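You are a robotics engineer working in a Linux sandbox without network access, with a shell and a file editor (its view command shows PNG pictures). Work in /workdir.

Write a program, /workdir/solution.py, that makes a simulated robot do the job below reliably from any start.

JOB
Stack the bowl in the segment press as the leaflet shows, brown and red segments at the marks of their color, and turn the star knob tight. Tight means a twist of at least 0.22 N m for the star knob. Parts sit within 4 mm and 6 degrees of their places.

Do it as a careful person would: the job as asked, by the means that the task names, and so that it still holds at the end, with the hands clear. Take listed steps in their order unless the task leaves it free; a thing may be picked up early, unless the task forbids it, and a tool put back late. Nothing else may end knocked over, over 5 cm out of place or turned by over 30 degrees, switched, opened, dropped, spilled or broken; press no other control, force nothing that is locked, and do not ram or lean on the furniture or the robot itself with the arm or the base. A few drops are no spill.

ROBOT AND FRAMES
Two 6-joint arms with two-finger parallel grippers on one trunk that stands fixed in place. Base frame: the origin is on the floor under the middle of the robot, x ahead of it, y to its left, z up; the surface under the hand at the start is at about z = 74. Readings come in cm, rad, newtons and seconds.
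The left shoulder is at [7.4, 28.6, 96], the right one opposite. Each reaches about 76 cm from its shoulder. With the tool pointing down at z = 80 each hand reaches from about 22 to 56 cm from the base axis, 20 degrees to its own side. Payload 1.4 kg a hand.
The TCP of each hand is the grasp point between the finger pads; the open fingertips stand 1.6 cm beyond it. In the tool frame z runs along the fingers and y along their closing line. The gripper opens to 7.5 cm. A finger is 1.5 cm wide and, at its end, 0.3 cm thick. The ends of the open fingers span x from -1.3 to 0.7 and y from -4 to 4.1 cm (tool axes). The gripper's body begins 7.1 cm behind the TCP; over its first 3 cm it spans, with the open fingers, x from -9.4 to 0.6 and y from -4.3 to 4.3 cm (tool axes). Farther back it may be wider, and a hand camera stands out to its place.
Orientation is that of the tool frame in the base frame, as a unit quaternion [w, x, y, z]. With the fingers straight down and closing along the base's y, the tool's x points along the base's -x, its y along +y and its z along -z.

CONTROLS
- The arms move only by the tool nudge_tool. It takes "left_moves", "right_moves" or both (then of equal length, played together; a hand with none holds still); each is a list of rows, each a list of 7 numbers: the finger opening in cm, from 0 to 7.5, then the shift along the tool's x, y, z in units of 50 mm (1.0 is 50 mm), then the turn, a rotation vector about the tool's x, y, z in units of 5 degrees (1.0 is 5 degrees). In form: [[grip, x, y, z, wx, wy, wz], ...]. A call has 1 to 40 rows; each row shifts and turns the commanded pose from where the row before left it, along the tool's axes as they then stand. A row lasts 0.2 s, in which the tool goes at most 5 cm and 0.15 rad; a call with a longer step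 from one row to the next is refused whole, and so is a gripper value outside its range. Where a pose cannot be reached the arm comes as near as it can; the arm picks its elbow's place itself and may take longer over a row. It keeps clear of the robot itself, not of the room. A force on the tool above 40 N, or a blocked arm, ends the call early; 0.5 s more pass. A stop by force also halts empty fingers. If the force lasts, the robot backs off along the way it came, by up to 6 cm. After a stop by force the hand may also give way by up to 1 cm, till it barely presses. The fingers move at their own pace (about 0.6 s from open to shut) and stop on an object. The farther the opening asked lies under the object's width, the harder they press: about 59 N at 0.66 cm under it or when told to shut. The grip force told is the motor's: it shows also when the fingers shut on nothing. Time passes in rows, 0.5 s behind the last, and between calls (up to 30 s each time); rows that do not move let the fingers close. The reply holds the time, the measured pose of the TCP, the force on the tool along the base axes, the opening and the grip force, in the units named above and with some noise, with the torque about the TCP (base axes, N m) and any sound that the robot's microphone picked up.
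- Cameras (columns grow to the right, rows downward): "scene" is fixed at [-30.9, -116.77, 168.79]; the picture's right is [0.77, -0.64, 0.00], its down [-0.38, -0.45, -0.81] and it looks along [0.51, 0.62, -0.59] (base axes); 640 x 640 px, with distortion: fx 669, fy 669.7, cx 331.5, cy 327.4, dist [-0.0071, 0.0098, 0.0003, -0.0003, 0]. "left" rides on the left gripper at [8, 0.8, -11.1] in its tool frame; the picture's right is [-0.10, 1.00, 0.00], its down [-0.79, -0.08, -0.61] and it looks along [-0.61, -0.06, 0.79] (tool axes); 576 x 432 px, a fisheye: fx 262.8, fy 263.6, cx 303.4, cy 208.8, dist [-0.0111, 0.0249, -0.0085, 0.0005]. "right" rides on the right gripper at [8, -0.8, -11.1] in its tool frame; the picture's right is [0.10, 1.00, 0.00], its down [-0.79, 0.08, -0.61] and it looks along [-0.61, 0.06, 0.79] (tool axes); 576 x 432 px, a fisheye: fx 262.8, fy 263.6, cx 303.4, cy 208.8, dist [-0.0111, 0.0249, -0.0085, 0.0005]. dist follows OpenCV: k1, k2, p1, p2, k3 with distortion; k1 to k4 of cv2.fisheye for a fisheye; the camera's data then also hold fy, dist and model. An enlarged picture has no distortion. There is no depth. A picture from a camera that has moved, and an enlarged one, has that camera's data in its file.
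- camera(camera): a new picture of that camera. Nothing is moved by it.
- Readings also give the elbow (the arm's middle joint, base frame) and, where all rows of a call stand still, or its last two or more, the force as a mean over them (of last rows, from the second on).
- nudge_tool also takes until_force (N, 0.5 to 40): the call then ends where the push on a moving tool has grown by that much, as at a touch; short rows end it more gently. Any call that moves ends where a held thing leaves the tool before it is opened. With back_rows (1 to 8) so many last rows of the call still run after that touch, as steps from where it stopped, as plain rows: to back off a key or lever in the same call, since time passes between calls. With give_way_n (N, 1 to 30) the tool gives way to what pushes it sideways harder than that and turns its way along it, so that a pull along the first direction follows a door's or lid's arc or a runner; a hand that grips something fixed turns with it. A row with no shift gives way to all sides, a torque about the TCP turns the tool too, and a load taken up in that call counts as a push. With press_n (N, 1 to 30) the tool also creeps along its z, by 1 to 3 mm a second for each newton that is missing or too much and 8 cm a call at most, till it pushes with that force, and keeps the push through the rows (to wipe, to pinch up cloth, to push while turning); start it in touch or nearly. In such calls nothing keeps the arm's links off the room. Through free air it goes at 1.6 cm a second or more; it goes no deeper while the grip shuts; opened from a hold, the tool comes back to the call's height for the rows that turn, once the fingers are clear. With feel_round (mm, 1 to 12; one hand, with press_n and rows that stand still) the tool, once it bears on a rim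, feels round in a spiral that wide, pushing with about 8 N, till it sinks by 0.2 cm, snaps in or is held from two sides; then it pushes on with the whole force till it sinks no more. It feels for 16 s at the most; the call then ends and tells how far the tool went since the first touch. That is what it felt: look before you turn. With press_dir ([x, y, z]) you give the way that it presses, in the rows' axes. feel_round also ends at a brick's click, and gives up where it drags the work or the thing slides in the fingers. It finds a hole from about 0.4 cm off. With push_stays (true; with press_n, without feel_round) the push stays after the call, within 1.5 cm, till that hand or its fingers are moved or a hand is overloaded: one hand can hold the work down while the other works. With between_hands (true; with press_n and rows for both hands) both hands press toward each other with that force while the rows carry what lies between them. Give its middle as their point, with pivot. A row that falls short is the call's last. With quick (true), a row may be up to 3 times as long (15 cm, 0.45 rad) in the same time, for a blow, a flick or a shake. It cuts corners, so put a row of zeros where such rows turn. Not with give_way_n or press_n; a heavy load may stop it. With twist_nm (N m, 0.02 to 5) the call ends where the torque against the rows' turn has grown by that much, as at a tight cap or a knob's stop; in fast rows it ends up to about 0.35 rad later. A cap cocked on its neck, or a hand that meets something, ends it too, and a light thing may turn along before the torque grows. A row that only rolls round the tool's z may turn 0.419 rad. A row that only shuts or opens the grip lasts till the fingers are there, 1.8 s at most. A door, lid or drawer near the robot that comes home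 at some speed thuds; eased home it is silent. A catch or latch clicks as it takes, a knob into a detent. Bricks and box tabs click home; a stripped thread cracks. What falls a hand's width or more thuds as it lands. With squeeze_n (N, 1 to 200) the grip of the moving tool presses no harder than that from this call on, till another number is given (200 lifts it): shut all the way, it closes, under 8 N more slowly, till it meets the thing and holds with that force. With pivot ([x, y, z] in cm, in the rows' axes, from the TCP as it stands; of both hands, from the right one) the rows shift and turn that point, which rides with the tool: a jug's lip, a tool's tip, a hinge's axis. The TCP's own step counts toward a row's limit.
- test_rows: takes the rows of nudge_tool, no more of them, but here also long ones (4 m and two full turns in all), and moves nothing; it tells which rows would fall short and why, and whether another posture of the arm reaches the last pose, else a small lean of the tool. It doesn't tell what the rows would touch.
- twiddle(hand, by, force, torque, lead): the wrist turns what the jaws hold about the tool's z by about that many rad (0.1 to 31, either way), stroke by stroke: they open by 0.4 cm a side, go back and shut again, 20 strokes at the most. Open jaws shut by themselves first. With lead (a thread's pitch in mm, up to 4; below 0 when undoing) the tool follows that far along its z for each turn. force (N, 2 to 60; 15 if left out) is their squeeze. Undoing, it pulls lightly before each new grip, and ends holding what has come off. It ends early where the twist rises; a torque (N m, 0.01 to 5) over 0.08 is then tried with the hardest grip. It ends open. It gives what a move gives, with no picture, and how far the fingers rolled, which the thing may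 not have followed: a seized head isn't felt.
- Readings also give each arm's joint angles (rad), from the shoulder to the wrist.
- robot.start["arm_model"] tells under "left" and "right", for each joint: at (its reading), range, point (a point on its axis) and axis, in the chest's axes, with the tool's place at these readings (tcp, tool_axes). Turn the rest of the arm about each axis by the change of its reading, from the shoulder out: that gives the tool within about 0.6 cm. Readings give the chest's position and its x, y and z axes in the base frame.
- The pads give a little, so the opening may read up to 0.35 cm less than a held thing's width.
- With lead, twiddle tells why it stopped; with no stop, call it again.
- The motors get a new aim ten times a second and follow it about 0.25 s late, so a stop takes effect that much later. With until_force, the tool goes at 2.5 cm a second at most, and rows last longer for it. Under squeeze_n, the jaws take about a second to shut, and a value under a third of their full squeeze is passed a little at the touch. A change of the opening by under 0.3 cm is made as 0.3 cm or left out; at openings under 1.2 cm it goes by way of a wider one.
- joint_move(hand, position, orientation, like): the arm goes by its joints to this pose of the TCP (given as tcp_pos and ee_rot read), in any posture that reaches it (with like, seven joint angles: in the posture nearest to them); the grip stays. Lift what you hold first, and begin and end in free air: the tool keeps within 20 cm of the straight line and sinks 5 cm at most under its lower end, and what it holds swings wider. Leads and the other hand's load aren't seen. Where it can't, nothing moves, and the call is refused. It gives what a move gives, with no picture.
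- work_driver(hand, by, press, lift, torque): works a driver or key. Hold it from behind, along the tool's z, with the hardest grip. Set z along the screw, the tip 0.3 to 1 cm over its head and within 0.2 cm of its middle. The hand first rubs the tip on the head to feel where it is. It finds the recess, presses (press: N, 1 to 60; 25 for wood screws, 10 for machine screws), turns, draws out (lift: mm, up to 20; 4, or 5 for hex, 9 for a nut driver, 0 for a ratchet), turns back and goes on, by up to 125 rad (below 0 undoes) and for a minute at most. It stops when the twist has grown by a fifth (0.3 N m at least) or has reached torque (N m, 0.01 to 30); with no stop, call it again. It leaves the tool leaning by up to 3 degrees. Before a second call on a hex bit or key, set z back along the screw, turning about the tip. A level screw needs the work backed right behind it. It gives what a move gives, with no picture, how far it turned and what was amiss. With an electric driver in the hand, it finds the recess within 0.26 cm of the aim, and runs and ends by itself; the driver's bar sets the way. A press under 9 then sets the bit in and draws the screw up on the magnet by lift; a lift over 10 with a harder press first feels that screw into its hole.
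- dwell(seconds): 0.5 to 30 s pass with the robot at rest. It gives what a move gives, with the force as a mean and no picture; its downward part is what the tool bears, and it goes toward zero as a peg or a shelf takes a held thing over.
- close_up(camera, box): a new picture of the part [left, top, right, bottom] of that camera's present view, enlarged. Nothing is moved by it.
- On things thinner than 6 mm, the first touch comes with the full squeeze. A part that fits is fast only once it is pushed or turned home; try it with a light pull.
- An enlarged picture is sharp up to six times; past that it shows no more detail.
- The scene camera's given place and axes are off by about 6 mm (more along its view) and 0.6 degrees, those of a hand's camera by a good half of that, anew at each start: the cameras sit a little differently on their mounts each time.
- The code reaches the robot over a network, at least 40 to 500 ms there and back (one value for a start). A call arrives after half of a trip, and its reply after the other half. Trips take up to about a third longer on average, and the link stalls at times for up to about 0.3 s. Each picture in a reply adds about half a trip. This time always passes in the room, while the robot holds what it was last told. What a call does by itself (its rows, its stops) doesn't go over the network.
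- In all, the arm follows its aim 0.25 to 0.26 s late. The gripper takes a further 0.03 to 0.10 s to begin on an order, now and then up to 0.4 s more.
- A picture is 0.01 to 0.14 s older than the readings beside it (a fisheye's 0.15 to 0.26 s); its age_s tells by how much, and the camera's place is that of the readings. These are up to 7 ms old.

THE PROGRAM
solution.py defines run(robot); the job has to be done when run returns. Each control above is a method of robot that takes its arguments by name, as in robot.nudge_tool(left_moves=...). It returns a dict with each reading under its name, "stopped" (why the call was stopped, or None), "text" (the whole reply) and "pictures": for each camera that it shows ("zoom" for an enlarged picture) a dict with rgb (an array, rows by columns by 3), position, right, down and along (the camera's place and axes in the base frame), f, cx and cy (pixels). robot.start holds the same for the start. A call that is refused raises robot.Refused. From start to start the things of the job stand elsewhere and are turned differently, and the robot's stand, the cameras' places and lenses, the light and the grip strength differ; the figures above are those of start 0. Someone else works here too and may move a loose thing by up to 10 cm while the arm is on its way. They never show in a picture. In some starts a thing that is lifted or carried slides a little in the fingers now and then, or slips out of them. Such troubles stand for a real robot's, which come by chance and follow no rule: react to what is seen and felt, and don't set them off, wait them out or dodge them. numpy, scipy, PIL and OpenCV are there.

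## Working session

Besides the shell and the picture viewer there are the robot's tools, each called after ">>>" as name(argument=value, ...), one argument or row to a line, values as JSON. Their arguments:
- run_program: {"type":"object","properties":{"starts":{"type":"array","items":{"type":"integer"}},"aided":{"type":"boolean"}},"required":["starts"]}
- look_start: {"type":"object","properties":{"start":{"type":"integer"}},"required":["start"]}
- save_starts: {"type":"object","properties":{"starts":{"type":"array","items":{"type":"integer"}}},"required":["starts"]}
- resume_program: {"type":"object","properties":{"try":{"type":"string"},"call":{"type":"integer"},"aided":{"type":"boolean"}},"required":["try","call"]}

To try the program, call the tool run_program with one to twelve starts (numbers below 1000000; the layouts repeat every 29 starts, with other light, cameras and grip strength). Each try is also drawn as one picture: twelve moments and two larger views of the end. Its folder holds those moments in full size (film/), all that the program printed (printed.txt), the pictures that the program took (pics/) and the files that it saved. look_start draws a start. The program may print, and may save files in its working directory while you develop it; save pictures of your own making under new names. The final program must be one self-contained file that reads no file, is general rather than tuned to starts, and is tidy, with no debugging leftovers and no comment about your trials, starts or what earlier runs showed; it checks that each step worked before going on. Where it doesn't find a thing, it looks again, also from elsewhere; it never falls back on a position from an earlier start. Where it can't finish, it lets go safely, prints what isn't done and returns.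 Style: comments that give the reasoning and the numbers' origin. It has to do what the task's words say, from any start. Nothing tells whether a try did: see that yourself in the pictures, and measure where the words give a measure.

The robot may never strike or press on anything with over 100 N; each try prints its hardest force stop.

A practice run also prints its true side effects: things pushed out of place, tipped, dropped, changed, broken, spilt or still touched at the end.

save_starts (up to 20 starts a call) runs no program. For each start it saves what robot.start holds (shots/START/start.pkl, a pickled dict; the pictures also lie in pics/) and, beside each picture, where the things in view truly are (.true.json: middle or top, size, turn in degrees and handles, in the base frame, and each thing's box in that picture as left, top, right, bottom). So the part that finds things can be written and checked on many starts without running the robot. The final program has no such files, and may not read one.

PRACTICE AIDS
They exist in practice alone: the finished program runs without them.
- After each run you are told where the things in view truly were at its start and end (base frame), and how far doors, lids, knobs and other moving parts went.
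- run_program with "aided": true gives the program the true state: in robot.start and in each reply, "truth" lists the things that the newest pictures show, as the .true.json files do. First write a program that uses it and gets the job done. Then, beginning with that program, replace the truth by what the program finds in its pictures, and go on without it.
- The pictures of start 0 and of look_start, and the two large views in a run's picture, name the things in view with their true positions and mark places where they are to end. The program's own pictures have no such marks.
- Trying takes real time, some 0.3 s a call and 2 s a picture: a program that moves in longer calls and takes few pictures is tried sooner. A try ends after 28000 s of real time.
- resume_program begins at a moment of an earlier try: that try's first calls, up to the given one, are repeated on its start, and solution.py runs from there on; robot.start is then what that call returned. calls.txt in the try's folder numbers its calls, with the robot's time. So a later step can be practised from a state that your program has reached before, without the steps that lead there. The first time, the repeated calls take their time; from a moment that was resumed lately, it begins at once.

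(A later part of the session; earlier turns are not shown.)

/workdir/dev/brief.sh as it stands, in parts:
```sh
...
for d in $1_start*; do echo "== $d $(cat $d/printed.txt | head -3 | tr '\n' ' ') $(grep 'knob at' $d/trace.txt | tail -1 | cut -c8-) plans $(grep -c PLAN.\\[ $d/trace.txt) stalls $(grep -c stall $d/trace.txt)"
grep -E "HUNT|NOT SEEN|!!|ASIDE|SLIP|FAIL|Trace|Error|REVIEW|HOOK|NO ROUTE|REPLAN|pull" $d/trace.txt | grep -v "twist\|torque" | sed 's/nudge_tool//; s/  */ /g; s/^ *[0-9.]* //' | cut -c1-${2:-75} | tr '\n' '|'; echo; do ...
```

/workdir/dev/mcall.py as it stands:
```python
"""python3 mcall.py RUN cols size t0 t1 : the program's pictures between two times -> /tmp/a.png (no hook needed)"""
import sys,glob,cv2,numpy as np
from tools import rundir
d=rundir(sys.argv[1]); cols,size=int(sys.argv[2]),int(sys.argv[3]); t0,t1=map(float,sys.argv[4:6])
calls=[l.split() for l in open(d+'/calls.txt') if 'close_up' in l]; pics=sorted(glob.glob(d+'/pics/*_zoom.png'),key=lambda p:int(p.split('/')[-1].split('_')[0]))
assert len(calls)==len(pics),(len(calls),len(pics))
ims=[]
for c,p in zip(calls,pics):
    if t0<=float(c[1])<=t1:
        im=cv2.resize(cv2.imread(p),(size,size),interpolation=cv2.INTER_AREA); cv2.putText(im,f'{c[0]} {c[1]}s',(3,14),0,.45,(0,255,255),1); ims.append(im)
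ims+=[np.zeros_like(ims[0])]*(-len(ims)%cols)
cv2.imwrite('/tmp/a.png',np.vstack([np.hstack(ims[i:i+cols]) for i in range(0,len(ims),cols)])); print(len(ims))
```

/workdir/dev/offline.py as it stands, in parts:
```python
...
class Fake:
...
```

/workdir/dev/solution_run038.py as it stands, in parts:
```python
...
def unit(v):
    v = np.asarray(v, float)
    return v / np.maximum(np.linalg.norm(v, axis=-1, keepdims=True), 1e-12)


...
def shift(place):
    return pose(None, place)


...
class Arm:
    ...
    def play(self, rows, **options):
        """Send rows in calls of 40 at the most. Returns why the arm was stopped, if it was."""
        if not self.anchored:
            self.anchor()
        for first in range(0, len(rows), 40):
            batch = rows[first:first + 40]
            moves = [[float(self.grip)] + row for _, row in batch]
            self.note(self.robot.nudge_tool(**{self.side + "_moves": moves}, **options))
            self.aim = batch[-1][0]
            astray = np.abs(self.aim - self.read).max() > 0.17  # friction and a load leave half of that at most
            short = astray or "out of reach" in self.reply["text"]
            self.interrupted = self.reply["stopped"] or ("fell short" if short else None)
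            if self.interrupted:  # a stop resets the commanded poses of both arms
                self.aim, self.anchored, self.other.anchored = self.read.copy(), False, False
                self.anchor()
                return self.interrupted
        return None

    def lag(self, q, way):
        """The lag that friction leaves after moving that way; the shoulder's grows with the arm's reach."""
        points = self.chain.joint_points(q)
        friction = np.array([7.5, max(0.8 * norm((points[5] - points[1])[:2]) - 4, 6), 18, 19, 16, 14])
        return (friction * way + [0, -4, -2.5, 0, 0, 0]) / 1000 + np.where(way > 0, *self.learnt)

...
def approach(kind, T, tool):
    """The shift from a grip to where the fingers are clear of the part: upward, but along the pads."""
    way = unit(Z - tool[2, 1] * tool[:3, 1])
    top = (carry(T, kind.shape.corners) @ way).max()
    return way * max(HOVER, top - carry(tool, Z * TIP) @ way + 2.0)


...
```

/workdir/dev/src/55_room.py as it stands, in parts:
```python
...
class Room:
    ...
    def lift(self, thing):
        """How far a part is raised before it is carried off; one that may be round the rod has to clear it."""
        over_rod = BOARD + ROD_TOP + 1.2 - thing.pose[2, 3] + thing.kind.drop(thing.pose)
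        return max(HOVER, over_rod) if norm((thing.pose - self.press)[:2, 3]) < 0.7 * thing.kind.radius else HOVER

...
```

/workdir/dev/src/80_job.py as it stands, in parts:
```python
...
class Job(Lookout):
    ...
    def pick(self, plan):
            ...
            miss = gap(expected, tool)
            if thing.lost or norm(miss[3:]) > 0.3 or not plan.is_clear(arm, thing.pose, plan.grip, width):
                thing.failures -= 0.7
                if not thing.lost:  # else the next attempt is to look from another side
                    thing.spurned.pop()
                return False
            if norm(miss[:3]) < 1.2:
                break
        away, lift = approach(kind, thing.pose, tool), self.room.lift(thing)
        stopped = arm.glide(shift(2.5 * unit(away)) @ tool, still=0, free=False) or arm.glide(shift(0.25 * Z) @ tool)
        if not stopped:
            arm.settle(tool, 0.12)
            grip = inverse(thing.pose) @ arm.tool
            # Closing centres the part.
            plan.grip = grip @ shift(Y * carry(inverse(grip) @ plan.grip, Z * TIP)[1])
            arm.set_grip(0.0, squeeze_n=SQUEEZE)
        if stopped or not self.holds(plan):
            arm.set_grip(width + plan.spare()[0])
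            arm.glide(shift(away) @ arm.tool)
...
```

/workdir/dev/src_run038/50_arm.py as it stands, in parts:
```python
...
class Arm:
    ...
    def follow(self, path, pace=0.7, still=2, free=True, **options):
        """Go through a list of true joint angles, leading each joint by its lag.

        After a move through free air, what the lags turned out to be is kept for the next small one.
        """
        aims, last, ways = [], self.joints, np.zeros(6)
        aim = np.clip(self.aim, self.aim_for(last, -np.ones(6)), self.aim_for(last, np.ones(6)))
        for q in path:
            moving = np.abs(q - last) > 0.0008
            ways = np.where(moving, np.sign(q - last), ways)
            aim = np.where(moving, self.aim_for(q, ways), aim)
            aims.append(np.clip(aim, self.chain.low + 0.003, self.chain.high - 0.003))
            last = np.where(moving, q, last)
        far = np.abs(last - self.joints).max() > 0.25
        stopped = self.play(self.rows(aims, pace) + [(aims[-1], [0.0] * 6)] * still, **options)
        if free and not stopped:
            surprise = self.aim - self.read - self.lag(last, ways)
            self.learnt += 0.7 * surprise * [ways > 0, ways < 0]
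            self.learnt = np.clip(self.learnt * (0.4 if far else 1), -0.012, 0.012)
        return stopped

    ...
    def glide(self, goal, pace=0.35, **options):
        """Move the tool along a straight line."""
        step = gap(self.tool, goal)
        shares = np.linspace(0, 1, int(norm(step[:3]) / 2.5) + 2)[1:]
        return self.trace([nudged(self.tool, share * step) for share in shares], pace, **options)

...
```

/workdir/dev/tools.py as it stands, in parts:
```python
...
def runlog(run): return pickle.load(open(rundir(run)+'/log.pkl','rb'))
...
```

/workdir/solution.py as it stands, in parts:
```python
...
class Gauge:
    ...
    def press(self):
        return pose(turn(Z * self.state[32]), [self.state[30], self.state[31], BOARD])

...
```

```bash
cd /workdir; cp dev/solution_run038.py solution.py; cd runs; for d in 041_*; do echo "== $d $(cat $d/printed.txt | tr '\n' ' ' | cut -c1-150)"; sed -n '/PLAN.*spider/,$p' $d/trace.txt | grep -E "FAULT|LEFT|HUNT|  -> |NOT SEEN|!!|ASIDE|SLIP|FAIL|Trace|Error|REVIEW|NO ROUTE|REPLAN" | sed 's/nudge_tool//; s/  */ /g; s/^ *[0-9.]* //; s/ ring//' | cut -c1-70 | tr '\n' '|'; echo; done
```

```text
== 041_start305 
z100 FAULT yaw spider 13.86|z110 LEFT spider [ 0.2 0.3 0.4 -0. 0.1 -0.6] 0.28 391|z111 LEFT spider [-0.2 0.1 -0.6 0. 0.3 1.4] 0.22 380|z112 LEFT spider [ 0.1 0.4 -0.1 -0. -0.1 -0.7] 0.22 441|z113 LEFT spider [ 0.1 0. -0.4 -0.2 -0.1 -1.3] 0.24 275|z113 HUNT spider [38.7 30.1 82.4] False|z113 REVIEW spider|z116 -> [38.6 30.1 82.4]|z128 LEFT spider [-0.2 -0.1 -0.6 0.2 0. 0. ] 0.8 267|z131 FAULT yaw walnut 10.31|z138 LEFT walnut [-0. -0.2 -1.4 0.3 -0.1 -9.9] 0.91 435|z149 LEFT walnut [ 0. -0.9 -1.2 0. -0.1 -0.2] 0.8 384|z152 FAULT drop maple|z158 LEFT maple [ 0.3 -0.7 -1.3 0.1 0.2 -5.2] 0.88 430|z168 LEFT maple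 [ 0.8 -0. -0.7 0.3 0.1 0.4] 0.93 434|z175 FAULT drop padauk|z180 LEFT padauk [ 3.2 -6.7 -8.7 7.8 0.9 7.5] 0.91 436|z182 REPLAN False|z182 -> left -> seat 0 effort 0 lean 10|z190 LEFT padauk [ 1.3 -0. -1.3 0.2 -0.1 -0.6] 0.87 349|z201 LEFT base disc [-0. -0. -0.2 -0.3 -0.1 0. ] 0.74 318|
== 041_start309 
z97 FAULT yaw spider -9.65|z108 LEFT spider [ 0.1 -0.3 0.6 0.1 0. 1.2] 0.28 363|z109 LEFT spider [-0. -0.3 -0.4 -0.2 -0.1 0.3] 0.22 432|z110 LEFT spider [-0.3 -0. 0.2 0.2 0.2 0.1] 0.26 382|z111 LEFT spider [-0.4 -0.2 -0.1 0.1 0.2 1.6] 0.28 356|z111 HUNT spider [36.6 29.3 82.4] False|z111 REVIEW spider|z121 -> [36.6 29.7 82.3]|z132 LEFT spider [ 0.3 -0.2 -0.7 0.2 -0.1 0. ] 0.79 307|z135 FAULT drop walnut|z140 LEFT walnut [ 2. -1. -1.1 0.3 -0. -1.7] 0.84 454|z141 !! stopped in row 6 (left hand): the held thing left the tool|z141 SLIPPED 0.0 [42.1 -9.4 82.9]|z141 HUNT maple [ 43.1 -14.6 81.3] False|z142 -> [ 42. -15.2 76.1]|z145 FAULT yaw maple -13.0|z154 LEFT maple [-0.6 -0.2 -0.9 -0.4 0.3 1.5] 0.38 328|z155 LEFT maple [-1.4 -0.5 -1.4 0.1 -0.3 12.3] 0.87 530|z166 LEFT maple [-0.8 -0.1 -1. -0.2 -0.1 -0. ] 0.83 439|z173 FAULT yaw padauk -9.0|z180 LEFT padauk [ 1.4 -0.7 -1.2 0.1 -0. 8.8] 0.89 424|z190 LEFT padauk [-0.1 -0. -0.8 0.1 -0.1 -0.1] 0.85 414|z191 !! stopped in row 11 (left hand): the held thing left the tool|z191 SLIPPED 0.0 [61.5 6.7 84.1]|z191 HUNT base disc [62.1 6.5 82.2] False|z192 -> [61.9 6.1 77.5]|z205 LEFT base disc [-0.3 0.2 0.3 0.1 -0.2 0. ] 0.83 303|
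== 041_start320 
z99 REPLAN False|z99 -> right -> [ 54.5 -40.3] t10 effort 1 lean 15|z104 FAULT yaw spider -8.12|z111 LEFT spider [ 0.8 0.3 -2.3 2. -2.9 7.7] 0.52 305|z112 LEFT spider [-0.3 0.6 -1.6 -0. 0.1 8.1] 0.76 454|z123 LEFT spider [ 0.3 0.1 -0.2 0. -0.1 0. ] 0.79 308|z126 FAULT yaw walnut -9.81|z134 LEFT walnut [-0.7 0.3 -1.2 0.3 -0.1 10.2] 0.85 408|z145 LEFT walnut [-1.3 -1.2 -1. -0.3 -0.3 -0.4] 0.86 459|z148 FAULT yaw maple 11.83|z156 LEFT maple [ -0.4 0.5 -1.6 0.1 0.3 -11.4] 0.86 432|z168 LEFT maple [-0.2 0.2 -1.2 -0. -0. 0.5] 0.92 407|z171 FAULT yaw padauk 11.5|z179 LEFT padauk [-0.2 0.3 -1.3 0.3 0.5 -1. ] 0.36 371|z180 LEFT padauk [ -1.1 0.2 -1.4 0.5 0.2 -12.1] 0.91 412|z181 PICK FAILED 3.16|z192 LEFT padauk [-0.6 0.4 -1.2 0. -0.2 0.5] 0.88 405|z203 LEFT base disc [ 0.3 0.2 -0.3 -0.3 -0.3 0. ] 0.79 312|
== 041_start321 
z142 FAULT yaw spider -27.27|z153 LEFT spider [ 0.4 0.2 0.7 0.1 -0.2 1.6] 0.2 342|z154 LEFT spider [ 0.1 -0.3 0.5 0.1 0.3 0.1] 0.19 428|z155 LEFT spider [-0.1 -0.2 -0.2 0.1 0.2 0.7] 0.19 439|z156 LEFT spider [-0. -0.3 -0. 0. 0.1 0.6] 0.17 377|z156 HUNT spider [ 38.2 -20.3 82.3] False|z156 REVIEW spider|z172 -> [ 38.3 -20.3 82.3]|z184 LEFT spider [ 0. 0.5 -0.1 0.1 0.1 0.1] 0.74 334|z187 FAULT drop walnut|z192 LEFT walnut [-0.2 -1.1 -1.2 0. -0. -6.4] 0.71 532|z206 LEFT walnut [-0.7 -1.1 -1.1 -0.2 -0.4 -0.1] 0.9 488|z209 FAULT yaw maple -7.15|z215 LEFT maple [ 0.3 1.2 -1.2 -0. -0. 6.2] 0.73 417|z216 !! stopped in row 7 (right hand): the held thing left the tool|z216 SLIPPED 0.0 [ 33.6 -22.1 91.5]|z216 HUNT maple [ 38.5 -20.1 90.4] False|z216 REVIEW maple|z218 -> [ 38.2 -20.2 83.3]|z228 LEFT maple [ 0.4 -0. -1.1 0. -0.1 -0.2] 0.88 407|z231 FAULT yaw padauk 11.37|z242 LEFT padauk [ 0. -0.3 -0.4 0.2 0. -1.1] 0.34 392|z243 LEFT padauk [ -0.6 0.2 -1.2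 -0.6 -0.4 -11.1] 0.91 464|z253 LEFT padauk [ 0.7 -0.3 -1.1 -0. -0.1 -0.2] 0.86 340|z267 LEFT base disc [ 0.2 0.5 -0. -0.2 -0.1 -0. ] 0.77 325|
== 041_start322 
z101 PICK FAILED 2.36|z104 FAULT yaw spider 28.87|z111 LEFT spider [ 0. -0.1 0.8 -0.1 -0.1 -0.9] 0.19 340|z112 LEFT spider [-0.2 0.1 -0.2 0.1 -0.5 -0.2] 0.21 382|z113 LEFT spider [ 0. 0.1 -0.1 0.1 0.1 0.7] 0.17 420|z114 LEFT spider [-0.3 0.2 -0.2 0.1 0.2 0.4] 0.2 451|z114 HUNT spider [ 27.9 -19.9 82.4] False|z114 REVIEW spider|z118 -> [ 28.3 -19.9 82.4]|z129 LEFT spider [ 0.2 -0.1 -0.3 0. 0. 0.2] 0.86 274|z132 FAULT yaw walnut -12.56|z140 LEFT walnut [ 0.3 0.8 -1.9 0.1 -0.3 13.3] 0.67 434|z141 LEFT walnut [-0.3 0.6 -0.3 0.1 -0. -0.2] 0.35 631|z142 LEFT walnut [ 0.3 0.2 -1.2 0.1 -0. 0.1] 0.35 547|z143 LEFT walnut [-0.3 0.2 -0.6 -0. -0. -0.2] 0.37 624|z143 HUNT walnut [ 28.2 -20. 81.2] False|z143 REVIEW walnut|z144 -> [ 28.1 -20.3 81.3]|z155 LEFT walnut [ 0.1 -0.4 -1.2 0.2 -0.2 0.1] 0.84 435|z158 FAULT yaw maple -12.54|z166 LEFT maple [-0. -0. -1.2 -0. -0.1 12.1] 0.82 427|z177 LEFT maple [-0.1 0.2 -1.1 0.1 0. -0.3] 0.85 437|z180 FAULT yaw padauk 12.02|z187 LEFT padauk [ 0.8 0.1 -0.6 0.3 0. -11.6] 0.79 395|z188 PICK FAILED 3.04|z199 LEFT padauk [-0.1 0.5 -0.9 0.2 0.1 -0.1] 0.88 411|z213 LEFT base disc [ 0.4 0.3 -0.1 0. 0.2 -0. ] 0.82 334|
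== 041_start323 
z130 PRESS NOT SEEN|z133 FAULT yaw spider -25.61|z145 LEFT spider [ 0.1 0.3 -0.4 0.1 0.3 0.1] 0.15 353|z146 LEFT spider [-0.3 0.1 0.6 0. 0.1 -0.4] 0.17 417|z147 LEFT spider [-0.3 0. -0.4 0.1 0.2 0.3] 0.19 343|z148 LEFT spider [ 0. -0.2 -0.1 -0.1 0.1 -0.7] 0.17 359|z148 HUNT spider [ 38.7 -19.4 82.3] False|z148 REVIEW spider|z151 -> [ 38.4 -19.4 82.4]|z162 LEFT spider [-0.2 0.1 -0.4 0. 0. 0.2] 0.76 319|z165 FAULT yaw walnut -9.73|z173 LEFT walnut [ 0.9 1.7 -1.1 0.3 -0. 10.2] 0.82 417|z185 LEFT walnut [-0.6 0.1 -1.3 0.2 -0. 0. ] 0.82 435|z188 FAULT yaw maple -9.94|z194 LEFT maple [ 1.6 -0. -1.2 -0. -0.1 10.1] 0.79 430|z204 LEFT maple [ 0.4 0.1 -1.2 -0. -0. 0. ] 0.92 424|z207 FAULT yaw padauk 12.58|z214 LEFT padauk [-0.3 -0.3 -0.9 0. -0.2 -0.8] 0.36 387|z215 LEFT padauk [ -1.3 -0.4 -1.4 0.6 -0.3 -11.8] 0.89 435|z225 LEFT padauk [ 0.6 -0.1 -1.1 -0.2 -0.2 -0.1] 0.85 369|z239 LEFT base disc [-0. 0.3 -0.2 -0.1 0. -0. ] 0.82 234|
== 041_start324 
z109 FAULT yaw spider -18.33|z120 LEFT spider [-0. 0.5 0.1 0.2 -0.1 -0.1] 0.21 398|z121 LEFT spider [-0.5 -0. 0.2 -0.3 -0.1 0.7] 0.18 306|z122 LEFT spider [-0.1 0.1 0.4 -0.2 -0. 0.6] 0.22 429|z123 LEFT spider [-0.3 0.6 0.6 0. 0.1 -0.1] 0.17 407|z123 HUNT spider [ 35.5 -21.8 82.4] False|z123 REVIEW spider|z125 -> [ 35.5 -21.8 82.4]|z135 LEFT spider [ 0.2 0.1 -0.4 0. -0. -0.2] 0.79 267|z138 FAULT drop walnut|z145 LEFT walnut [ 1.6 -0.3 -1.2 0.2 -0. 4.9] 0.8 452|z154 LEFT walnut [-0.7 -0.3 -1.3 0.2 -0.2 -0.4] 0.85 429|z157 FAULT drop maple|z162 LEFT maple [ 5.8 1.8 -7.6 -2.1 6.4 -7.3] 0.63 417|z163 LEFT maple [ 4.7 1.7 -8. -2.1 1.1 -4. ] 0.47 525|z164 LEFT maple [ 3.5 0.3 -7.2 2. -3.8 -6.4] 0.53 537|z165 LEFT maple [ 5.5 1.9 -8.6 -3.3 3.9 -6.8] 0.68 542|z165 HUNT maple [ 35.7 -21.7 83.1] False|z165 REVIEW maple|z166 -> [ 34.9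 -22. 84. ]|z176 LEFT maple [-0.6 -0.1 -1.3 0. 0.1 -0. ] 0.91 410|z178 REPLAN False|z178 -> right -> [ 46.3 -42.9] t0 effort 2 lean 30|z183 FAULT drop padauk|z189 LEFT padauk [ 6. 3.7 -8.5 -3.9 7.1 -5.6] 0.9 407|z201 LEFT padauk [ 0.5 -0.2 -1.2 0.1 0. -0.2] 0.89 397|z211 LEFT base disc [ 0.3 -0.3 -0.2 -0.1 0.2 0. ] 0.84 324|
== 041_start326 Stopped: dev: too many failures Not done: 1 x padauk ring not in the press Not done: 1 x base disc not in the press Not done: the star knob is not tig
z112 PICK FAILED 3.55|z112 HUNT spider [62.9 63. 79.8] False|z113 -> [63.7 63.2 79.8]|z120 PRESS NOT SEEN|z123 REPLAN False|z123 -> left -> [36.1 64.6] t0 effort 1 lean 10|z128 PRESS NOT SEEN|z131 FAULT yaw spider 12.47|z138 LEFT spider [-0.2 0.3 -0.1 0.3 -0.1 -0. ] 0.25 289|z139 LEFT spider [-0.9 -0.1 0.3 -0.2 -0.1 -2.7] 0.2 356|z140 LEFT spider [-0.8 0.3 -0.5 -0.1 -0.1 -2. ] 0.23 443|z141 LEFT spider [-0.4 -0.1 0.7 -0.3 -0.3 -2.2] 0.24 385|z141 HUNT spider [38.9 29.9 82.4] False|z141 REVIEW spider|z151 -> [39. 30.2 82.1]|z152 PICK FAILED 2.39|z162 LEFT spider [ 0.2 -0.1 -0.5 0.1 -0. -0.3] 0.81 304|z165 FAULT yaw walnut -12.04|z174 LEFT walnut [ 0.3 1.4 -1. 0.1 -0.1 11.6] 0.88 478|z185 LEFT walnut [ 0.4 1. -1.1 0. -0. 0.1] 0.82 452|z188 FAULT yaw maple -11.78|z195 LEFT maple [ 2. 0.1 -1.8 0.1 -0.2 11.6] 0.7 417|z210 LEFT maple [-0.1 0.8 -1.2 0.1 0. 0.1] 0.9 485|z212 REPLAN False|z212 -> False|z212 SET ASIDE|z212 HUNT padauk [35.9 1. 77.7] False|z213 -> [35.8 0.8 76.9]|z216 FAULT yaw padauk 11.14|z225 LEFT padauk [ 0.7 1.3 -0.8 0.1 0.2 -10.6] 0.85 405|z226 PICK FAILED 3.0|z227 PICK FAILED 3.0|z228 PICK FAILED 3.0|
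== 041_start328 
z99 FAULT yaw spider 12.22|z106 LEFT spider [ 0.2 0.4 0.5 0. -0. -1.4] 0.28 391|z107 LEFT spider [ 0. 0.3 0.2 -0.1 -0.2 -0.9] 0.18 434|z108 LEFT spider [-0.5 0.5 0.4 0.1 0.1 0.1] 0.18 307|z109 LEFT spider [-0.2 0.2 -0.1 -0.1 0.1 -0.1] 0.22 279|z109 HUNT spider [36.8 32.4 82.4] False|z109 REVIEW spider|z113 -> [36.7 32.4 82.4]|z126 LEFT spider [ 0.4 0.6 -0.4 -0. 0. 0.8] 0.78 284|z129 FAULT yaw walnut 9.43|z138 LEFT walnut [-1. -0.1 -1.2 0.2 0.1 -9.6] 0.89 439|z149 LEFT walnut [-0.2 0.7 -1.1 0.1 0.1 -0.3] 0.82 425|z152 FAULT yaw maple -7.16|z161 LEFT maple [ 0.5 1.3 -1.2 -0. -0.2 6.5] 0.83 492|z174 LEFT maple [-1.2 -1. -0.6 0.2 0.1 0.2] 0.88 416|z181 FAULT drop padauk|z187 LEFT padauk [-0.1 0.7 -1. 0.1 0.1 1.7] 0.88 417|z199 LEFT base disc [-0.4 0.6 -0.4 -0.3 -0. 0. ] 0.8 284|
== 041_start330 
z112 FAULT yaw spider 29.21|z123 LEFT spider [ 0.1 0.1 0.3 -0. 0.1 0.2] 0.16 318|z124 LEFT spider [-0.4 0.3 0.2 0.1 -0.1 -0.5] 0.16 303|z125 LEFT spider [-0.5 0.6 -0. 0.6 0.1 -0.3] 0.23 230|z126 LEFT spider [-0.2 0.1 -0.3 -0.1 -0. 0.2] 0.18 361|z126 HUNT spider [ 37.6 -19.9 82.4] False|z126 REVIEW spider|z130 -> [ 37.5 -20. 82.5]|z144 LEFT spider [-0.4 0.1 -0.3 0. -0. 0.4] 0.79 273|z147 FAULT yaw walnut 8.97|z161 LEFT walnut [-0.7 -0.2 -1.3 0.1 0.1 -5.7] 0.62 462|z162 LEFT walnut [-1.4 -0.5 -1.8 0.1 0.1 -6.7] 0.74 628|z173 LEFT walnut [-0.4 0.7 -1.1 0.1 0.1 -0.3] 0.81 427|z176 FAULT yaw maple 9.66|z184 LEFT maple [-0.8 -0.2 -0.7 0.2 0.2 -9.3] 0.86 411|z199 LEFT maple [-0.3 0.4 -1.2 -0.1 -0.1 -0.3] 0.91 427|z203 FAULT drop padauk|z210 LEFT padauk [-0.8 -0.3 0. 0. -0.3 0.5] 0.86 356|z222 LEFT base disc [ 0.4 0.4 -0.2 -0.3 -0.2 -0. ] 0.76 311|
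```

```bash
cd /workdir/dev; md5sum ../solution.py
cat > t_spider.py <<'E'
import sys,glob,pickle,numpy as np,re
for d in sorted(sum([glob.glob(f'/workdir/runs/{p}_start*') for p in sys.argv[1:]],[])):
    try: L=pickle.load(open(d+'/log.pkl','rb'))
    except Exception: continue
    out=[];last=None;press=None;top=''
    for l in L:
        if l['what']=='view' and l['truth']:
            tr=l['truth']; tr=tr if isinstance(tr,list) else sum(tr.values(),[])
            if not out and last is None and '-v' in sys.argv: print(tr[0]); last=0
            for t in tr:
                if t['name']=='segment press': press=t
            for t in tr:
                if press and 'ring' in t['name'] and np.hypot(*(np.array(t['middle'])-press['middle'])[:2])<1 and t['middle'][2]<87 and t['name'][0] not in top: top+=t['name'][0]
            for t in tr:
                if 'spider' in t['name'] and press and abs(t['middle'][2]-82.1)<.25 and np.hypot(*(np.array(t['middle'])-press['middle'])[:2])<2:
                    e=round((t['turn']-press['turn']+60)%120-60)
                    if (e,)!=last: out.append(f"z{l['zoom']}{top[-1:]}:{e}"); last=(e,)
                    seen=f"z{l['zoom']}{top[-1:]}"
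    print(d.split('/')[-1],' '.join(out),'| last',out and seen)
E
python3 - <<'E'
import pickle
L=pickle.load(open('/workdir/runs/041_start320/log.pkl','rb'))
t=[l for l in L if l['what']=='view' and l['truth']][5]['truth']; print(type(t), str(t)[:500])
E
```

```text
11f5f6862d2cc8d731a40660918fa508  ../solution.py
<class 'list'> [{'name': 'segment press', 'centre': [38.7, -20.0, 83.3], 'size': [19.0, 19.0, 15.7], 'yaw': -90.0, 'tilt': 0, 'foot_top_z': [75.5, 91.2]}, {'name': 'maple segment', 'centre': [25.6, -4.8, 75.5], 'size': [3.7, 2.4, 2.2], 'yaw': -109.0, 'tilt': 90, 'foot_top_z': [73.4, 77.5]}, {'name': 'walnut segment', 'centre': [29.8, 9.7, 76.6], 'size': [3.7, 2.4, 2.2], 'yaw': 45.0, 'tilt': 0, 'foot_top_z': [75.5, 77.7]}, {'name': 'maple segment', 'centre': [31.5, -0.1, 76.6], 'size': [3.7, 2.4, 2.2], 'yaw': -
```

```bash
cd /workdir/dev; sed -i "s/t\['middle'\]/t['centre']/g; s/press\['middle'\]/press['centre']/g; s/\['turn'\]/['yaw']/g" t_spider.py; python3 t_spider.py 041 036 030 029 027 | cut -c1-150
```

```text
027_start100 z247:0 | last z331m
027_start102 z239:0 z240:1 | last z333m
027_start103 z222:0 | last z303m
027_start106 z286:0 z357m:-1 | last z373m
027_start87 z275:0 | last z361m
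027_start88 z220:0 z290m:-1 | last z296m
027_start89 z230:1 z231:2 z275m:1 | last z317m
027_start91 z302:0 | last z383m
027_start94 z253:0 z262l:1 z263l:0 | last z346m
027_start96 z191:0 z202l:1 z211m:0 | last z290m
027_start98 z249:0 z260l:-1 z282m:0 | last z336m
027_start99 z286:1 | last z377m
029_start107 z224:0 | last z310m
029_start109 z287:0 z322m:-1 z324m:-3 | last z374m
029_start110 z263:0 | last z348m
029_start111 z283:0 z322m:-2 z353m:-3 | last z368m
029_start112 z201:0 | last z279m
029_start113 z188:0 z208m:1 | last z272m
029_start114 z194:0 | last z283m
029_start115 z247:0 z248:1 z257l:0 | last z340m
029_start116 z225:-1 z258m:0 | last z313m
029_start122 z319:0 | last z405m
029_start124 z338:0 z377m:-1 z413m:0 z420m:-1 | last z437m
029_start126 z308:0 | last z398m
030_start146 z235:0 | last z320m
030_start147 z398:0 z434m:-1 | last z481m
030_start148  | last []
030_start149 z247:0 z248:-1 z257l:0 z268m:-1 | last z348m
030_start150 z230:1 z239l:0 z241l:1 z263m:0 | last z331m
030_start152 z290:0 | last z381m
030_start154 z221:0 | last z312m
030_start156 z232:0 z270m:-1 | last z326m
030_start158 z237:0 z318m:-1 | last z320m
030_start160 z197:0 z231m:1 z286m:0 | last z288m
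030_start162 z275:0 | last z366m
030_start168 z305:0 | last z393m
036_start148 z218:0 | last z316m
036_start290 z252:0 z335m:-1 | last z337m
036_start296 z226:0 z262m:-1 z263m:0 | last z313m
036_start298 z225:0 z245m:-1 | last z325m
036_start300 z225:0 | last z307m
036_start302 z238:1 z264m:0 z278m:1 z319m:0 | last z332m
036_start304 z216:0 | last z316m
036_start306 z220:0 | last z297m
036_start308 z238:0 | last z344m
036_start309 z182:0 | last z267m
036_start311 z189:0 z210m:1 z222m:0 | last z284m
036_start315 z186:0 z187:1 z198l:0 | last z220m
041_start305 z109:14 z127:0 z160m:-1 z170m:0 | last z201m
041_start309 z107:-10 z131:0 z157m:-4 z182m:-6 | last z205m
041_start320 z110:-8 z122:0 z136l:-1 z158m:-5 | last z203m
041_start321 z152:-23 z183:0 z194l:-4 z217m:-6 z245m:-4 z251m:-5 | last z267m
041_start322 z110:29 z128:0 z146l:2 z168m:3 z190m:2 | last z213m
041_start323 z144:-24 z161:0 z175l:1 z192m:0 z196m:1 | last z239m
041_start324 z119:-19 z134:0 z145l:1 | last z211m
041_start326 z137:12 z161:0 z176l:2 z197m:-1 | last z228m
041_start328 z105:13 z125:0 z126:-1 z163m:-3 | last z199m
041_start330 z122:29 z143:0 z152l:-1 z181m:-2 z186m:-5 | last z222m
```

```bash
cd /workdir/dev; sed -n '/z216 FAULT/,$p' ../runs/041_start326/trace.txt | grep -v "gate\|step\|stall" | cut -c1-190 | tail -16; grep -A8 "z180 LEFT" ../runs/041_start320/trace.txt | cut -c1-190; python3 show.py 41_326 3 600 226 227 228
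```

```text
1346.3 z216 FAULT yaw padauk ring 11.14
1364.4 z223 down [ 0.6  1.4 -0.8 -0.   0.   0.1]
1364.4 z224 seat [ 0.6  1.4 -1.4 -0.  -0.   0.1] [ 0.4 -0.7  3.5]
1370.6 z225 LEFT padauk ring [  0.7   1.3  -0.8   0.1   0.2 -10.6] 0.85 405
1370.6 z225 PLAN [call 658] padauk ring [38.9 29.8 85.1] t0 lean 10 pinch 1 left -> seat 0 effort 2 lean 10 cost 13 cpu 149 wall 1518
1382.9 z225    narrow left [38.  34.  95.4] [34.8 28.7 91.1]
1391.2 z226    refit TARGET padauk ring [38.9 29.8 85.1] 0.8 [-0.6 -1.3  0.1  0.1  0.1  0.2]
1404.9 z226 PICK FAILED 3.0
1404.9 z226 PLAN [call 669] padauk ring [38.9 29.6 85.1] t0 lean 10 pinch 1 left -> seat 0 effort 2 lean 10 cost 13 cpu 157 wall 1566
1417.1 z227    refit TARGET padauk ring [38.9 29.6 85.1] 0.82 [ 1.1  0.9  0.2 -0.1  0.1  0.8]
1430.8 z227 PICK FAILED 3.0
1430.8 z227 PLAN [call 680] padauk ring [39.  29.7 85.1] t0 lean 10 pinch 1 left -> seat 0 effort 2 lean 10 cost 13 cpu 165 wall 1604
1446.2 z228    refit TARGET padauk ring [39.  29.7 85.1] 0.8 [ 0.3  0.8  0.   0.   0.  -0.1]
1459.5 z228 PICK FAILED 3.0
1466.8 z228 END cpu 165.72 wall 1638.01
 818.2 z180 LEFT padauk ring [ -1.1   0.2  -1.4   0.5   0.2 -12.1] 0.91 412
 818.2 z180 PLAN [call 498] padauk ring [ 38.2 -19.9  85.1] t0 lean 10 pinch 1 right -> seat 0 effort 2 lean 10 cost 13 cpu 101 wall 977
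 832.0 z181    refit TARGET padauk ring [ 38.2 -19.9  85.1] 0.82 [ 2.   1.  -0.1  0.6  0.1  0.3]
 832.0 z181 PICK FAILED 3.16
 832.0 z181 PLAN [call 501] padauk ring [ 38.4 -19.8  85.1] t0 lean 10 pinch 1 right -> seat 0 effort 2 lean 10 cost 13 cpu 108 wall 992
 848.4 z182    refit TARGET padauk ring [ 38.4 -19.8  85.1] 0.78 [-0.7 -0.7 -0.4 -0.6  0.1 -0.1]
 858.3 z183    held 0.88 392 [-1.3  0.   0.5  0.1 -0.4  1.2] open 2.28
 863.8 z186 gate [ 0.7  1.  -8.2  0.  -0.4  0.1]
 865.5 z187 gate [-0.7  0.5 -8.  -0.  -0.   0.2]
```

View /tmp/a.png

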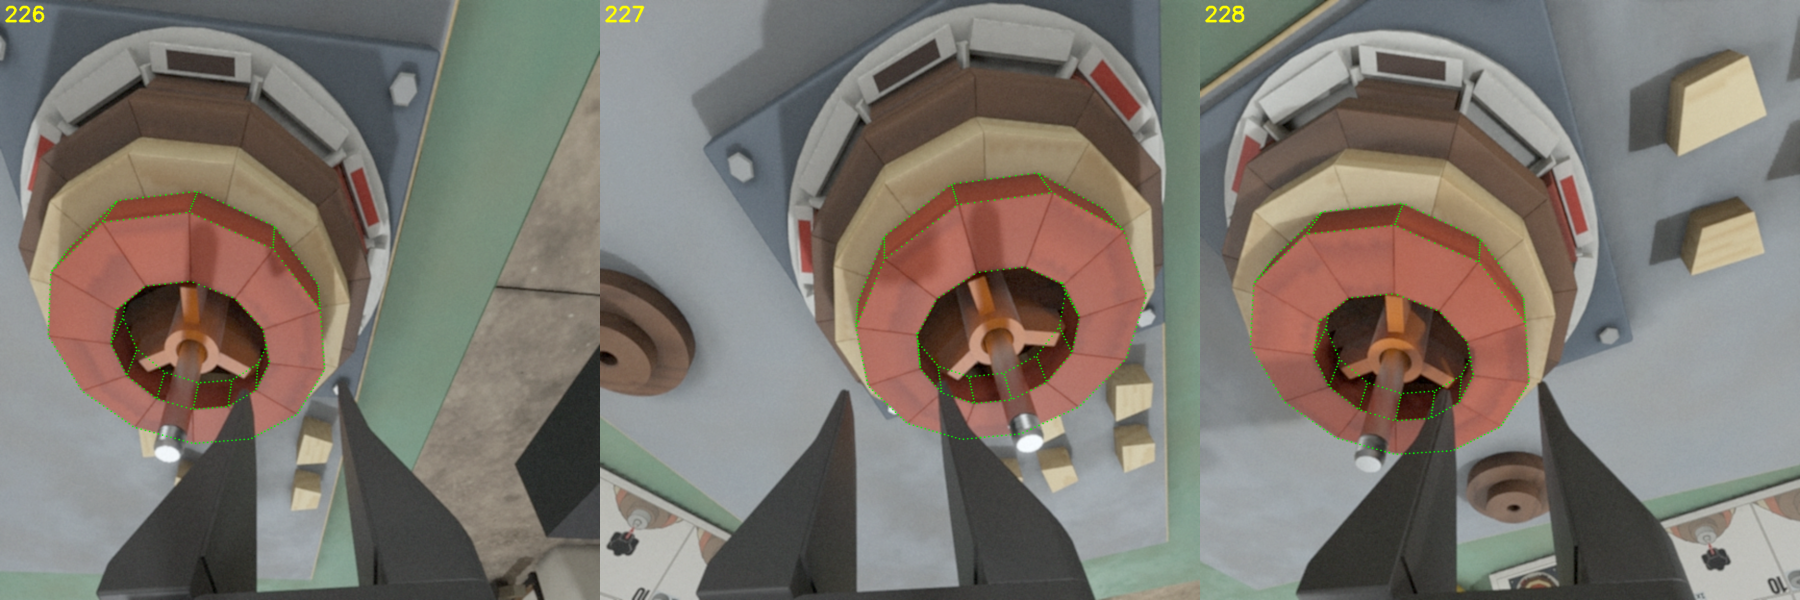

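```bash
cd /workdir/dev; python3 - <<'E'
from offline import *
np.set_printoptions(suppress=True,linewidth=200,precision=2)
L=runlog('41_326'); 
for l in L:
    if l['what']=='play' and 1385<l['t']<1432: print(round(l['t'],1),l['grip'],l['opening'],l['tool'][:3,3],l['force'],l['stopped'],l['options'],(l['aim']-l['read'])*1000)
E
grep -h "PLAN.*padauk ring.*85\.[01]\]" ../runs/041_*/trace.txt | cut -c1-140
```

```text
1391.2 3.0 2.98 [34.75 28.4  91.25] [0.2  0.8  3.61] None {} [ -1.01  23.22  27.29 -40.59  24.68   0.34]
1393.2 3.0 2.98 [34.34 28.4  89.42] [-0.7  0.4  3.3] None {} [-11.75  30.23  19.02 -44.13  20.   -17.75]
1394.9 3.0 2.96 [34.1  28.47 87.82] [ 0.22 -0.83  9.22] None {} [ -9.94  43.61  30.79 -74.65  19.67 -16.39]
1396.4 3.0 2.96 [34.11 28.49 87.81] [-0.49 -1.18 14.44] None {} [ -8.15  56.43  42.83 -83.6   26.13  -7.51]
1397.9 3.0 2.96 [34.13 28.47 87.8 ] [-2.39 -0.04 14.33] None {} [ -8.59  55.52  43.78 -84.03  29.41  15.63]
1399.4 3.0 2.96 [34.15 28.49 87.82] [-2.73 -0.07 14.39] None {} [ -7.9   55.39  44.71 -84.83  34.67  18.48]
1400.7 0.0 0.0 [34.45 28.44 87.82] [-1.62 -0.43 13.28] None {'squeeze_n': 50} [-10.14  54.47  45.89 -76.38  32.78   8.46]
1402.0 3.0 2.96 [35.72 28.71 87.89] [-0.48  0.16 13.86] None {} [ -7.29  56.68  45.36 -30.67  24.93   2.52]
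1404.9 3.0 3.0 [35.69 28.87 92.74] [ 0.38 -0.43 -4.31] None {} [ -4.01 -24.72  -2.76  -2.8   24.11   3.58]
1413.8 3.0 3.0 [35.84 28.85 95.11] [ 0.1  0.  -5.1] None {} [ -5.59 -15.81  -8.63  11.93  21.54   1.86]
1417.1 3.0 3.0 [42.66 27.82 90.85] [0.16 0.57 3.33] None {} [  3.96  20.19  36.6  -43.8  -10.3  -18.41]
1419.1 3.0 3.0 [42.63 27.88 89.33] [-0.6 -0.4  2.9] None {} [-12.23  25.07  28.68 -46.43  22.19   9.04]
1420.8 3.0 2.98 [42.43 28.06 87.84] [ 1.07 -0.92  8.88] None {} [ -8.75  39.43  38.19 -70.99  23.34 -16.36]
1422.3 3.0 2.98 [42.44 28.08 87.82] [ 2.77 -0.94 13.45] None {} [ -7.48  52.83  47.84 -80.56  28.88 -13.74]
1423.8 3.0 2.98 [42.44 28.09 87.81] [ 0.96 -1.02 13.34] None {} [ -8.31  52.66  48.1  -80.64  27.57 -12.92]
1425.3 3.0 2.98 [42.46 28.1  87.81] [-1.12 -0.7  12.72] None {} [ -7.32  53.42  46.8  -78.87  32.02 -11.82]
1426.6 0.0 0.0 [42.64 28.08 87.83] [ 0.71 -0.64 12.23] None {'squeeze_n': 50} [ -7.92  53.46  47.48 -72.04  31.63  -7.36]
1427.9 3.0 2.98 [43.94 27.72 87.93] [ 1.57 -1.14 10.95] None {} [ -8.12  53.21  49.6  -26.57  48.85 -10.23]
1430.8 3.0 3.0 [43.83 27.99 92.63] [ 0.39 -0.53 -4.06] None {} [ -6.76 -28.15  -9.85   2.3   17.73 -11.69]
 818.2 z180 PLAN [call 498] padauk ring [ 38.2 -19.9  85.1] t0 lean 10 pinch 1 right -> seat 0 effort 2 lean 10 cost 13 cpu 101 wall 977
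 832.0 z181 PLAN [call 501] padauk ring [ 38.4 -19.8  85.1] t0 lean 10 pinch 1 right -> seat 0 effort 2 lean 10 cost 13 cpu 108 wall 992
1074.9 z188 PLAN [call 537] padauk ring [ 28.1 -20.   85.1] t0 lean 10 pinch 1 right -> seat 0 effort 2 lean 10 cost 13 cpu 105 wall 1102
1370.6 z225 PLAN [call 658] padauk ring [38.9 29.8 85.1] t0 lean 10 pinch 1 left -> seat 0 effort 2 lean 10 cost 13 cpu 149 wall 1518
1404.9 z226 PLAN [call 669] padauk ring [38.9 29.6 85.1] t0 lean 10 pinch 1 left -> seat 0 effort 2 lean 10 cost 13 cpu 157 wall 1566
1430.8 z227 PLAN [call 680] padauk ring [39.  29.7 85.1] t0 lean 10 pinch 1 left -> seat 0 effort 2 lean 10 cost 13 cpu 165 wall 1604
```

```bash
cd /workdir/dev; cat > t_sat.py <<'E'
import sys,glob,pickle,numpy as np
np.set_printoptions(suppress=True,linewidth=200,precision=1)
rows=[]
for d in sorted(sum([glob.glob(f'/workdir/runs/{p}_start*') for p in sys.argv[1:]],[])):
    L=pickle.load(open(d+'/log.pkl','rb'))
    for side in ('left','right'):
        P=[l for l in L if l['what']=='play' and l['side']==side and l['mode'] and l['mode']['free'] and not l['stopped']]
        if len(P)<100: continue
        S=np.array([np.abs(l['learnt']).max(0)>.0119 for l in P])
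        small=[l for l in P if np.abs(l['mode']['goal']-l['mode']['start']).max()<.25]
        E=[]
        for l in small:
            e=l['errors']; q=l['read']+e[:6]-e[9:]*(l['aim']-l['read']); mv=np.abs(l['mode']['goal']-l['mode']['start'])>.0008
            E.append(np.where(mv,q-l['mode']['goal'],np.nan))
        E=np.abs(np.array(E))*1000
        rows.append(np.r_[S.mean(0)*100,np.nanpercentile(E,90,axis=0)]); 
        if S.mean(0).max()>.12: print(d[-12:],side,len(P),'sat%',S.mean(0)*100,'p90 err',np.nanpercentile(E,90,axis=0))
print(len(rows),'median',np.median(rows,0))
E
python3 t_sat.py 041 036 030
```

```text
030_start146 right 296 sat% [ 0.  16.6 37.5  9.1  0.   0. ] p90 err [ 5.1 14.3 22.4 13.7  5.4  5.5]
030_start150 right 326 sat% [ 0.   7.4 16.   3.4  1.5  0.6] p90 err [ 7.6  8.3 13.3  9.5  5.1  6.3]
030_start152 left 361 sat% [ 0.   6.1 14.1  8.6  1.4  3. ] p90 err [ 5.6  7.7 14.4  9.9  5.8  6.1]
030_start154 left 293 sat% [ 0.7 16.4 12.6  3.4  0.3  0. ] p90 err [ 6.4 11.  16.4  8.9  6.   6.1]
030_start156 right 287 sat% [ 0.   3.5 15.7  5.9  0.   0.7] p90 err [ 4.7  7.4 15.6 11.7  5.   6.4]
030_start168 left 108 sat% [ 0.   0.  32.4  8.3  0.   0. ] p90 err [ 5.6  8.3 15.8 11.6  5.2  6.1]
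036_start298 right 296 sat% [ 0.  15.9 43.6 16.6  0.   0. ] p90 err [ 5.3 10.5 21.8 13.3  4.3  5.3]
036_start302 right 279 sat% [ 0.  36.2 22.6  5.4  0.4  2.9] p90 err [ 8.1 11.8 16.4  9.4  5.9  6.8]
036_start304 right 258 sat% [ 0.4  5.8 12.   7.8  0.8  0. ] p90 err [ 5.7 10.1 14.8 10.   5.6  7. ]
036_start308 right 309 sat% [ 0.   0.3 17.5 17.2  0.6  0. ] p90 err [ 5.   8.  14.9 10.6  5.1  6. ]
036_start311 right 263 sat% [ 0.   5.7 53.6 16.7  0.   0.4] p90 err [ 8.3  8.3 21.7 12.9  4.6  6.6]
036_start315 right 171 sat% [ 0.   8.2 24.   0.6  0.   0. ] p90 err [ 7.6  8.7 16.7 10.4  4.   4.5]
041_start320 right 159 sat% [ 0.   1.3 13.2  2.5  0.   0. ] p90 err [ 4.   8.2 15.9 10.2  5.5  5.8]
041_start326 left 233 sat% [ 0.  15.9 17.2 27.9  4.7  1.3] p90 err [ 5.9 18.7 20.2 23.   7.7  8.8]
041_start328 left 179 sat% [ 0.   0.6 14.5  2.8  2.2  0. ] p90 err [ 9.2  7.8 17.5  9.9  6.   6.4]
36 median [ 0.   3.1 10.2  3.7  0.   0.   5.6  7.9 14.1  9.9  5.4  6. ]
```

```bash
cd /workdir/dev; cat > t_sat2.py <<'E'
import sys,glob,pickle,numpy as np
from offline import *
np.set_printoptions(suppress=True,linewidth=200,precision=1)
D=[]
for d in sorted(sum([glob.glob(f'/workdir/runs/{p}_start*') for p in sys.argv[1:]],[])):
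    L=pickle.load(open(d+'/log.pkl','rb')); job=Job(Fake(pickle.load(open(d+'/start.pkl','rb'))))
    for arm in job.arms:
        P=[l for l in L if l['what']=='play' and l['side']==arm.side and l['mode'] and l['mode']['free'] and not l['stopped']]
        if len(P)<100: continue
        S=[]
        for l in P:
            A=np.vstack([l['before']['aim'],l['aims']]); dA=np.diff(A,axis=0); ways=np.zeros(6)
            for s in dA: ways=np.where(np.abs(s)>1e-5,np.sign(s),ways)
            step=l['mode']['goal']-l['mode']['start']
            if l['mode']['n']==1: ways=np.where(np.abs(step)>.0008,np.sign(step),0)
            S.append((ways,l['aim']-l['read']-arm.lag(l['mode']['goal'],ways),np.abs(step).max()>.25,np.abs(l['read']-l['before']['read'])>.001,l['mode']['n']==1))
        D.append((d[-12:],arm.side,S))
for clip,gain,keep in ((.012,.7,.4),(.02,.7,.4),(.03,.7,.4),(.02,.7,.7),(.03,.7,.7),(.02,.5,.7),(.02,.7,1)):
    out=[];w=[]
    for name,side,S in D:
        learnt=np.zeros((2,6)); E=[]
        for ways,res,far,moved,single in S:
            sur=res-np.where(ways>0,*learnt)
            if not far: E.append(np.where((ways!=0)&moved,sur,np.nan))
            learnt+=gain*sur*[ways>0,ways<0]; learnt=np.clip(learnt*(keep if far else 1),-clip,clip)
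        E=np.abs(E)*1000; out.append(np.r_[np.nanmean(E,0),np.nanpercentile(E,90,axis=0)])
    print(clip,gain,keep,'mean',np.mean(out,0),'worst',np.max(out,0)[6:])
E
python3 t_sat2.py 041 036 030
```

```text
0.012 0.7 0.4 mean [ 2.3  3.9  6.6  4.6  3.8  3.4  4.6  8.1 14.   9.3  7.   6.3] worst [ 6.7 14.2 22.4 18.1 18.9  9.4]
0.02 0.7 0.4 mean [ 2.3  3.9  6.4  4.5  3.9  3.5  4.6  8.  13.7  9.3  7.6  6.4] worst [ 6.8 12.  20.8 18.1 18.5  9.4]
0.03 0.7 0.4 mean [ 2.3  3.9  6.3  4.5  3.9  3.5  4.6  7.9 13.6  9.3  7.8  6.4] worst [ 6.8 12.  21.4 18.1 18.6  9.4]
0.02 0.7 0.7 mean [ 2.3  3.7  5.9  4.4  4.   3.4  4.5  7.3 12.7  8.9  8.7  6.5] worst [ 7.1 10.9 18.3 17.5 20.  10.5]
0.03 0.7 0.7 mean [ 2.3  3.6  5.9  4.3  4.1  3.4  4.5  7.3 12.6  8.9  8.8  6.6] worst [ 7.1 10.9 17.6 17.5 19.4 10.6]
0.02 0.5 0.7 mean [ 2.3  3.7  5.9  4.3  4.   3.4  4.6  7.4 12.6  8.8  8.2  6.3] worst [ 6.8 11.4 18.6 17.7 19.4  8.8]
0.02 0.7 1 mean [ 2.6  3.8  5.9  4.5  4.5  3.7  5.1  7.7 13.1  9.4 10.7  7.4] worst [ 7.4 10.5 18.8 19.1 22.2 15.2]
```

```bash
cd /workdir/dev; python3 - <<'E'
p='src/50_arm.py'; s=open(p).read()
old='''            self.learnt = np.clip(self.learnt * (0.4 if far else 1), -0.012, 0.012)
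'''
new='''            most = np.array([0.012, 0.02, 0.02, 0.02, 0.012, 0.012])  # the joints that bear weight vary the most
            self.learnt = np.clip(self.learnt * (0.4 if far else 1), -most, most)
'''
assert old in s; s=s.replace(old,new); open(p,'w').write(s)
p='src/80_job.py'; s=open(p).read()
old='''        away, lift = approach(kind, thing.pose, tool), self.room.lift(thing)
        stopped = arm.glide(shift(2.5 * unit(away)) @ tool, still=0, free=False) or arm.glide(shift(0.25 * Z) @ tool)
'''
new='''        away, lift, tight = approach(kind, thing.pose, tool), self.room.lift(thing), plan.effort > 1
        # With only 3.5 mm to spare, the hand comes down in steps, from which it learns its lags on this way.
        stopped = any(arm.glide(shift(height * unit(away)) @ tool, still=2 * tight, free=tight)
                      for height in ((3.3, 2.5, 1.7) if tight else (2.5,))) or arm.glide(shift(0.25 * Z) @ tool)
'''
assert old in s; s=s.replace(old,new); open(p,'w').write(s)
E
grep joint_move ../runs/038_start331/calls.txt | tr '\n' ';'; echo; cat resume.py
```

```text
1 0.8 s joint_move;3 3.0 s joint_move;516 843.2 s joint_move;755 1311.9 s joint_move;779 1377.8 s joint_move;795 1416.7 s joint_move;803 1431.0 s joint_move;808 1442.0 s joint_move;
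"""python3 resume.py RUN CALL -> res_data.py (put before hook.py in build)"""
import sys,zlib; from tools import *
d=rundir(sys.argv[1]); call=int(sys.argv[2]); s=pickle.load(open(d+'/start.pkl','rb'))
for p in s['pictures'].values(): p['rgb']=np.zeros_like(p['rgb'])
s.pop('truth',None); s['pictures']={k:dict(p,rgb=np.zeros(p['rgb'].shape,np.uint8)) for k,p in s['pictures'].items()}
z=lambda b:repr(zlib.compress(b,9))
open('/workdir/dev/res_data.py','w').write(f"import zlib\nRESUME=dict(state=zlib.decompress({z(open(f'{d}/state_{call}.pkl','rb').read())}),start=zlib.decompress({z(pickle.dumps(s))}),call={call})\n")
print(os.path.basename(d),call,os.path.getsize('/workdir/dev/res_data.py'))
```

```bash
cd /workdir/dev; awk '$1>=505 && $1<=535' ../runs/038_start331/calls.txt | tr '\n' ';' | sed 's/nudge_tool/n/g; s/close_up/PIC/g'; python3 mcall.py 38_331 4 420 815 885
```

```text
505 827.6 s PIC;506 828.9 s n;507 831.6 s n;508 831.8 s PIC;509 834.1 s n;510 837.0 s n;511 837.1 s PIC;512 838.3 s n;513 839.8 s n;514 841.0 s n;515 842.4 s n;516 843.2 s joint_move;517 845.5 s n;518 845.6 s PIC;519 850.6 s n;520 850.7 s PIC;521 851.3 s PIC;522 854.4 s n;523 854.5 s PIC;524 855.9 s n;525 856.1 s PIC;526 857.5 s n;527 859.5 s n;528 860.8 s n;529 862.8 s n;530 864.7 s n;531 864.8 s PIC;532 865.1 s PIC;533 866.6 s n;534 866.7 s PIC;535 868.0 s n;16
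```

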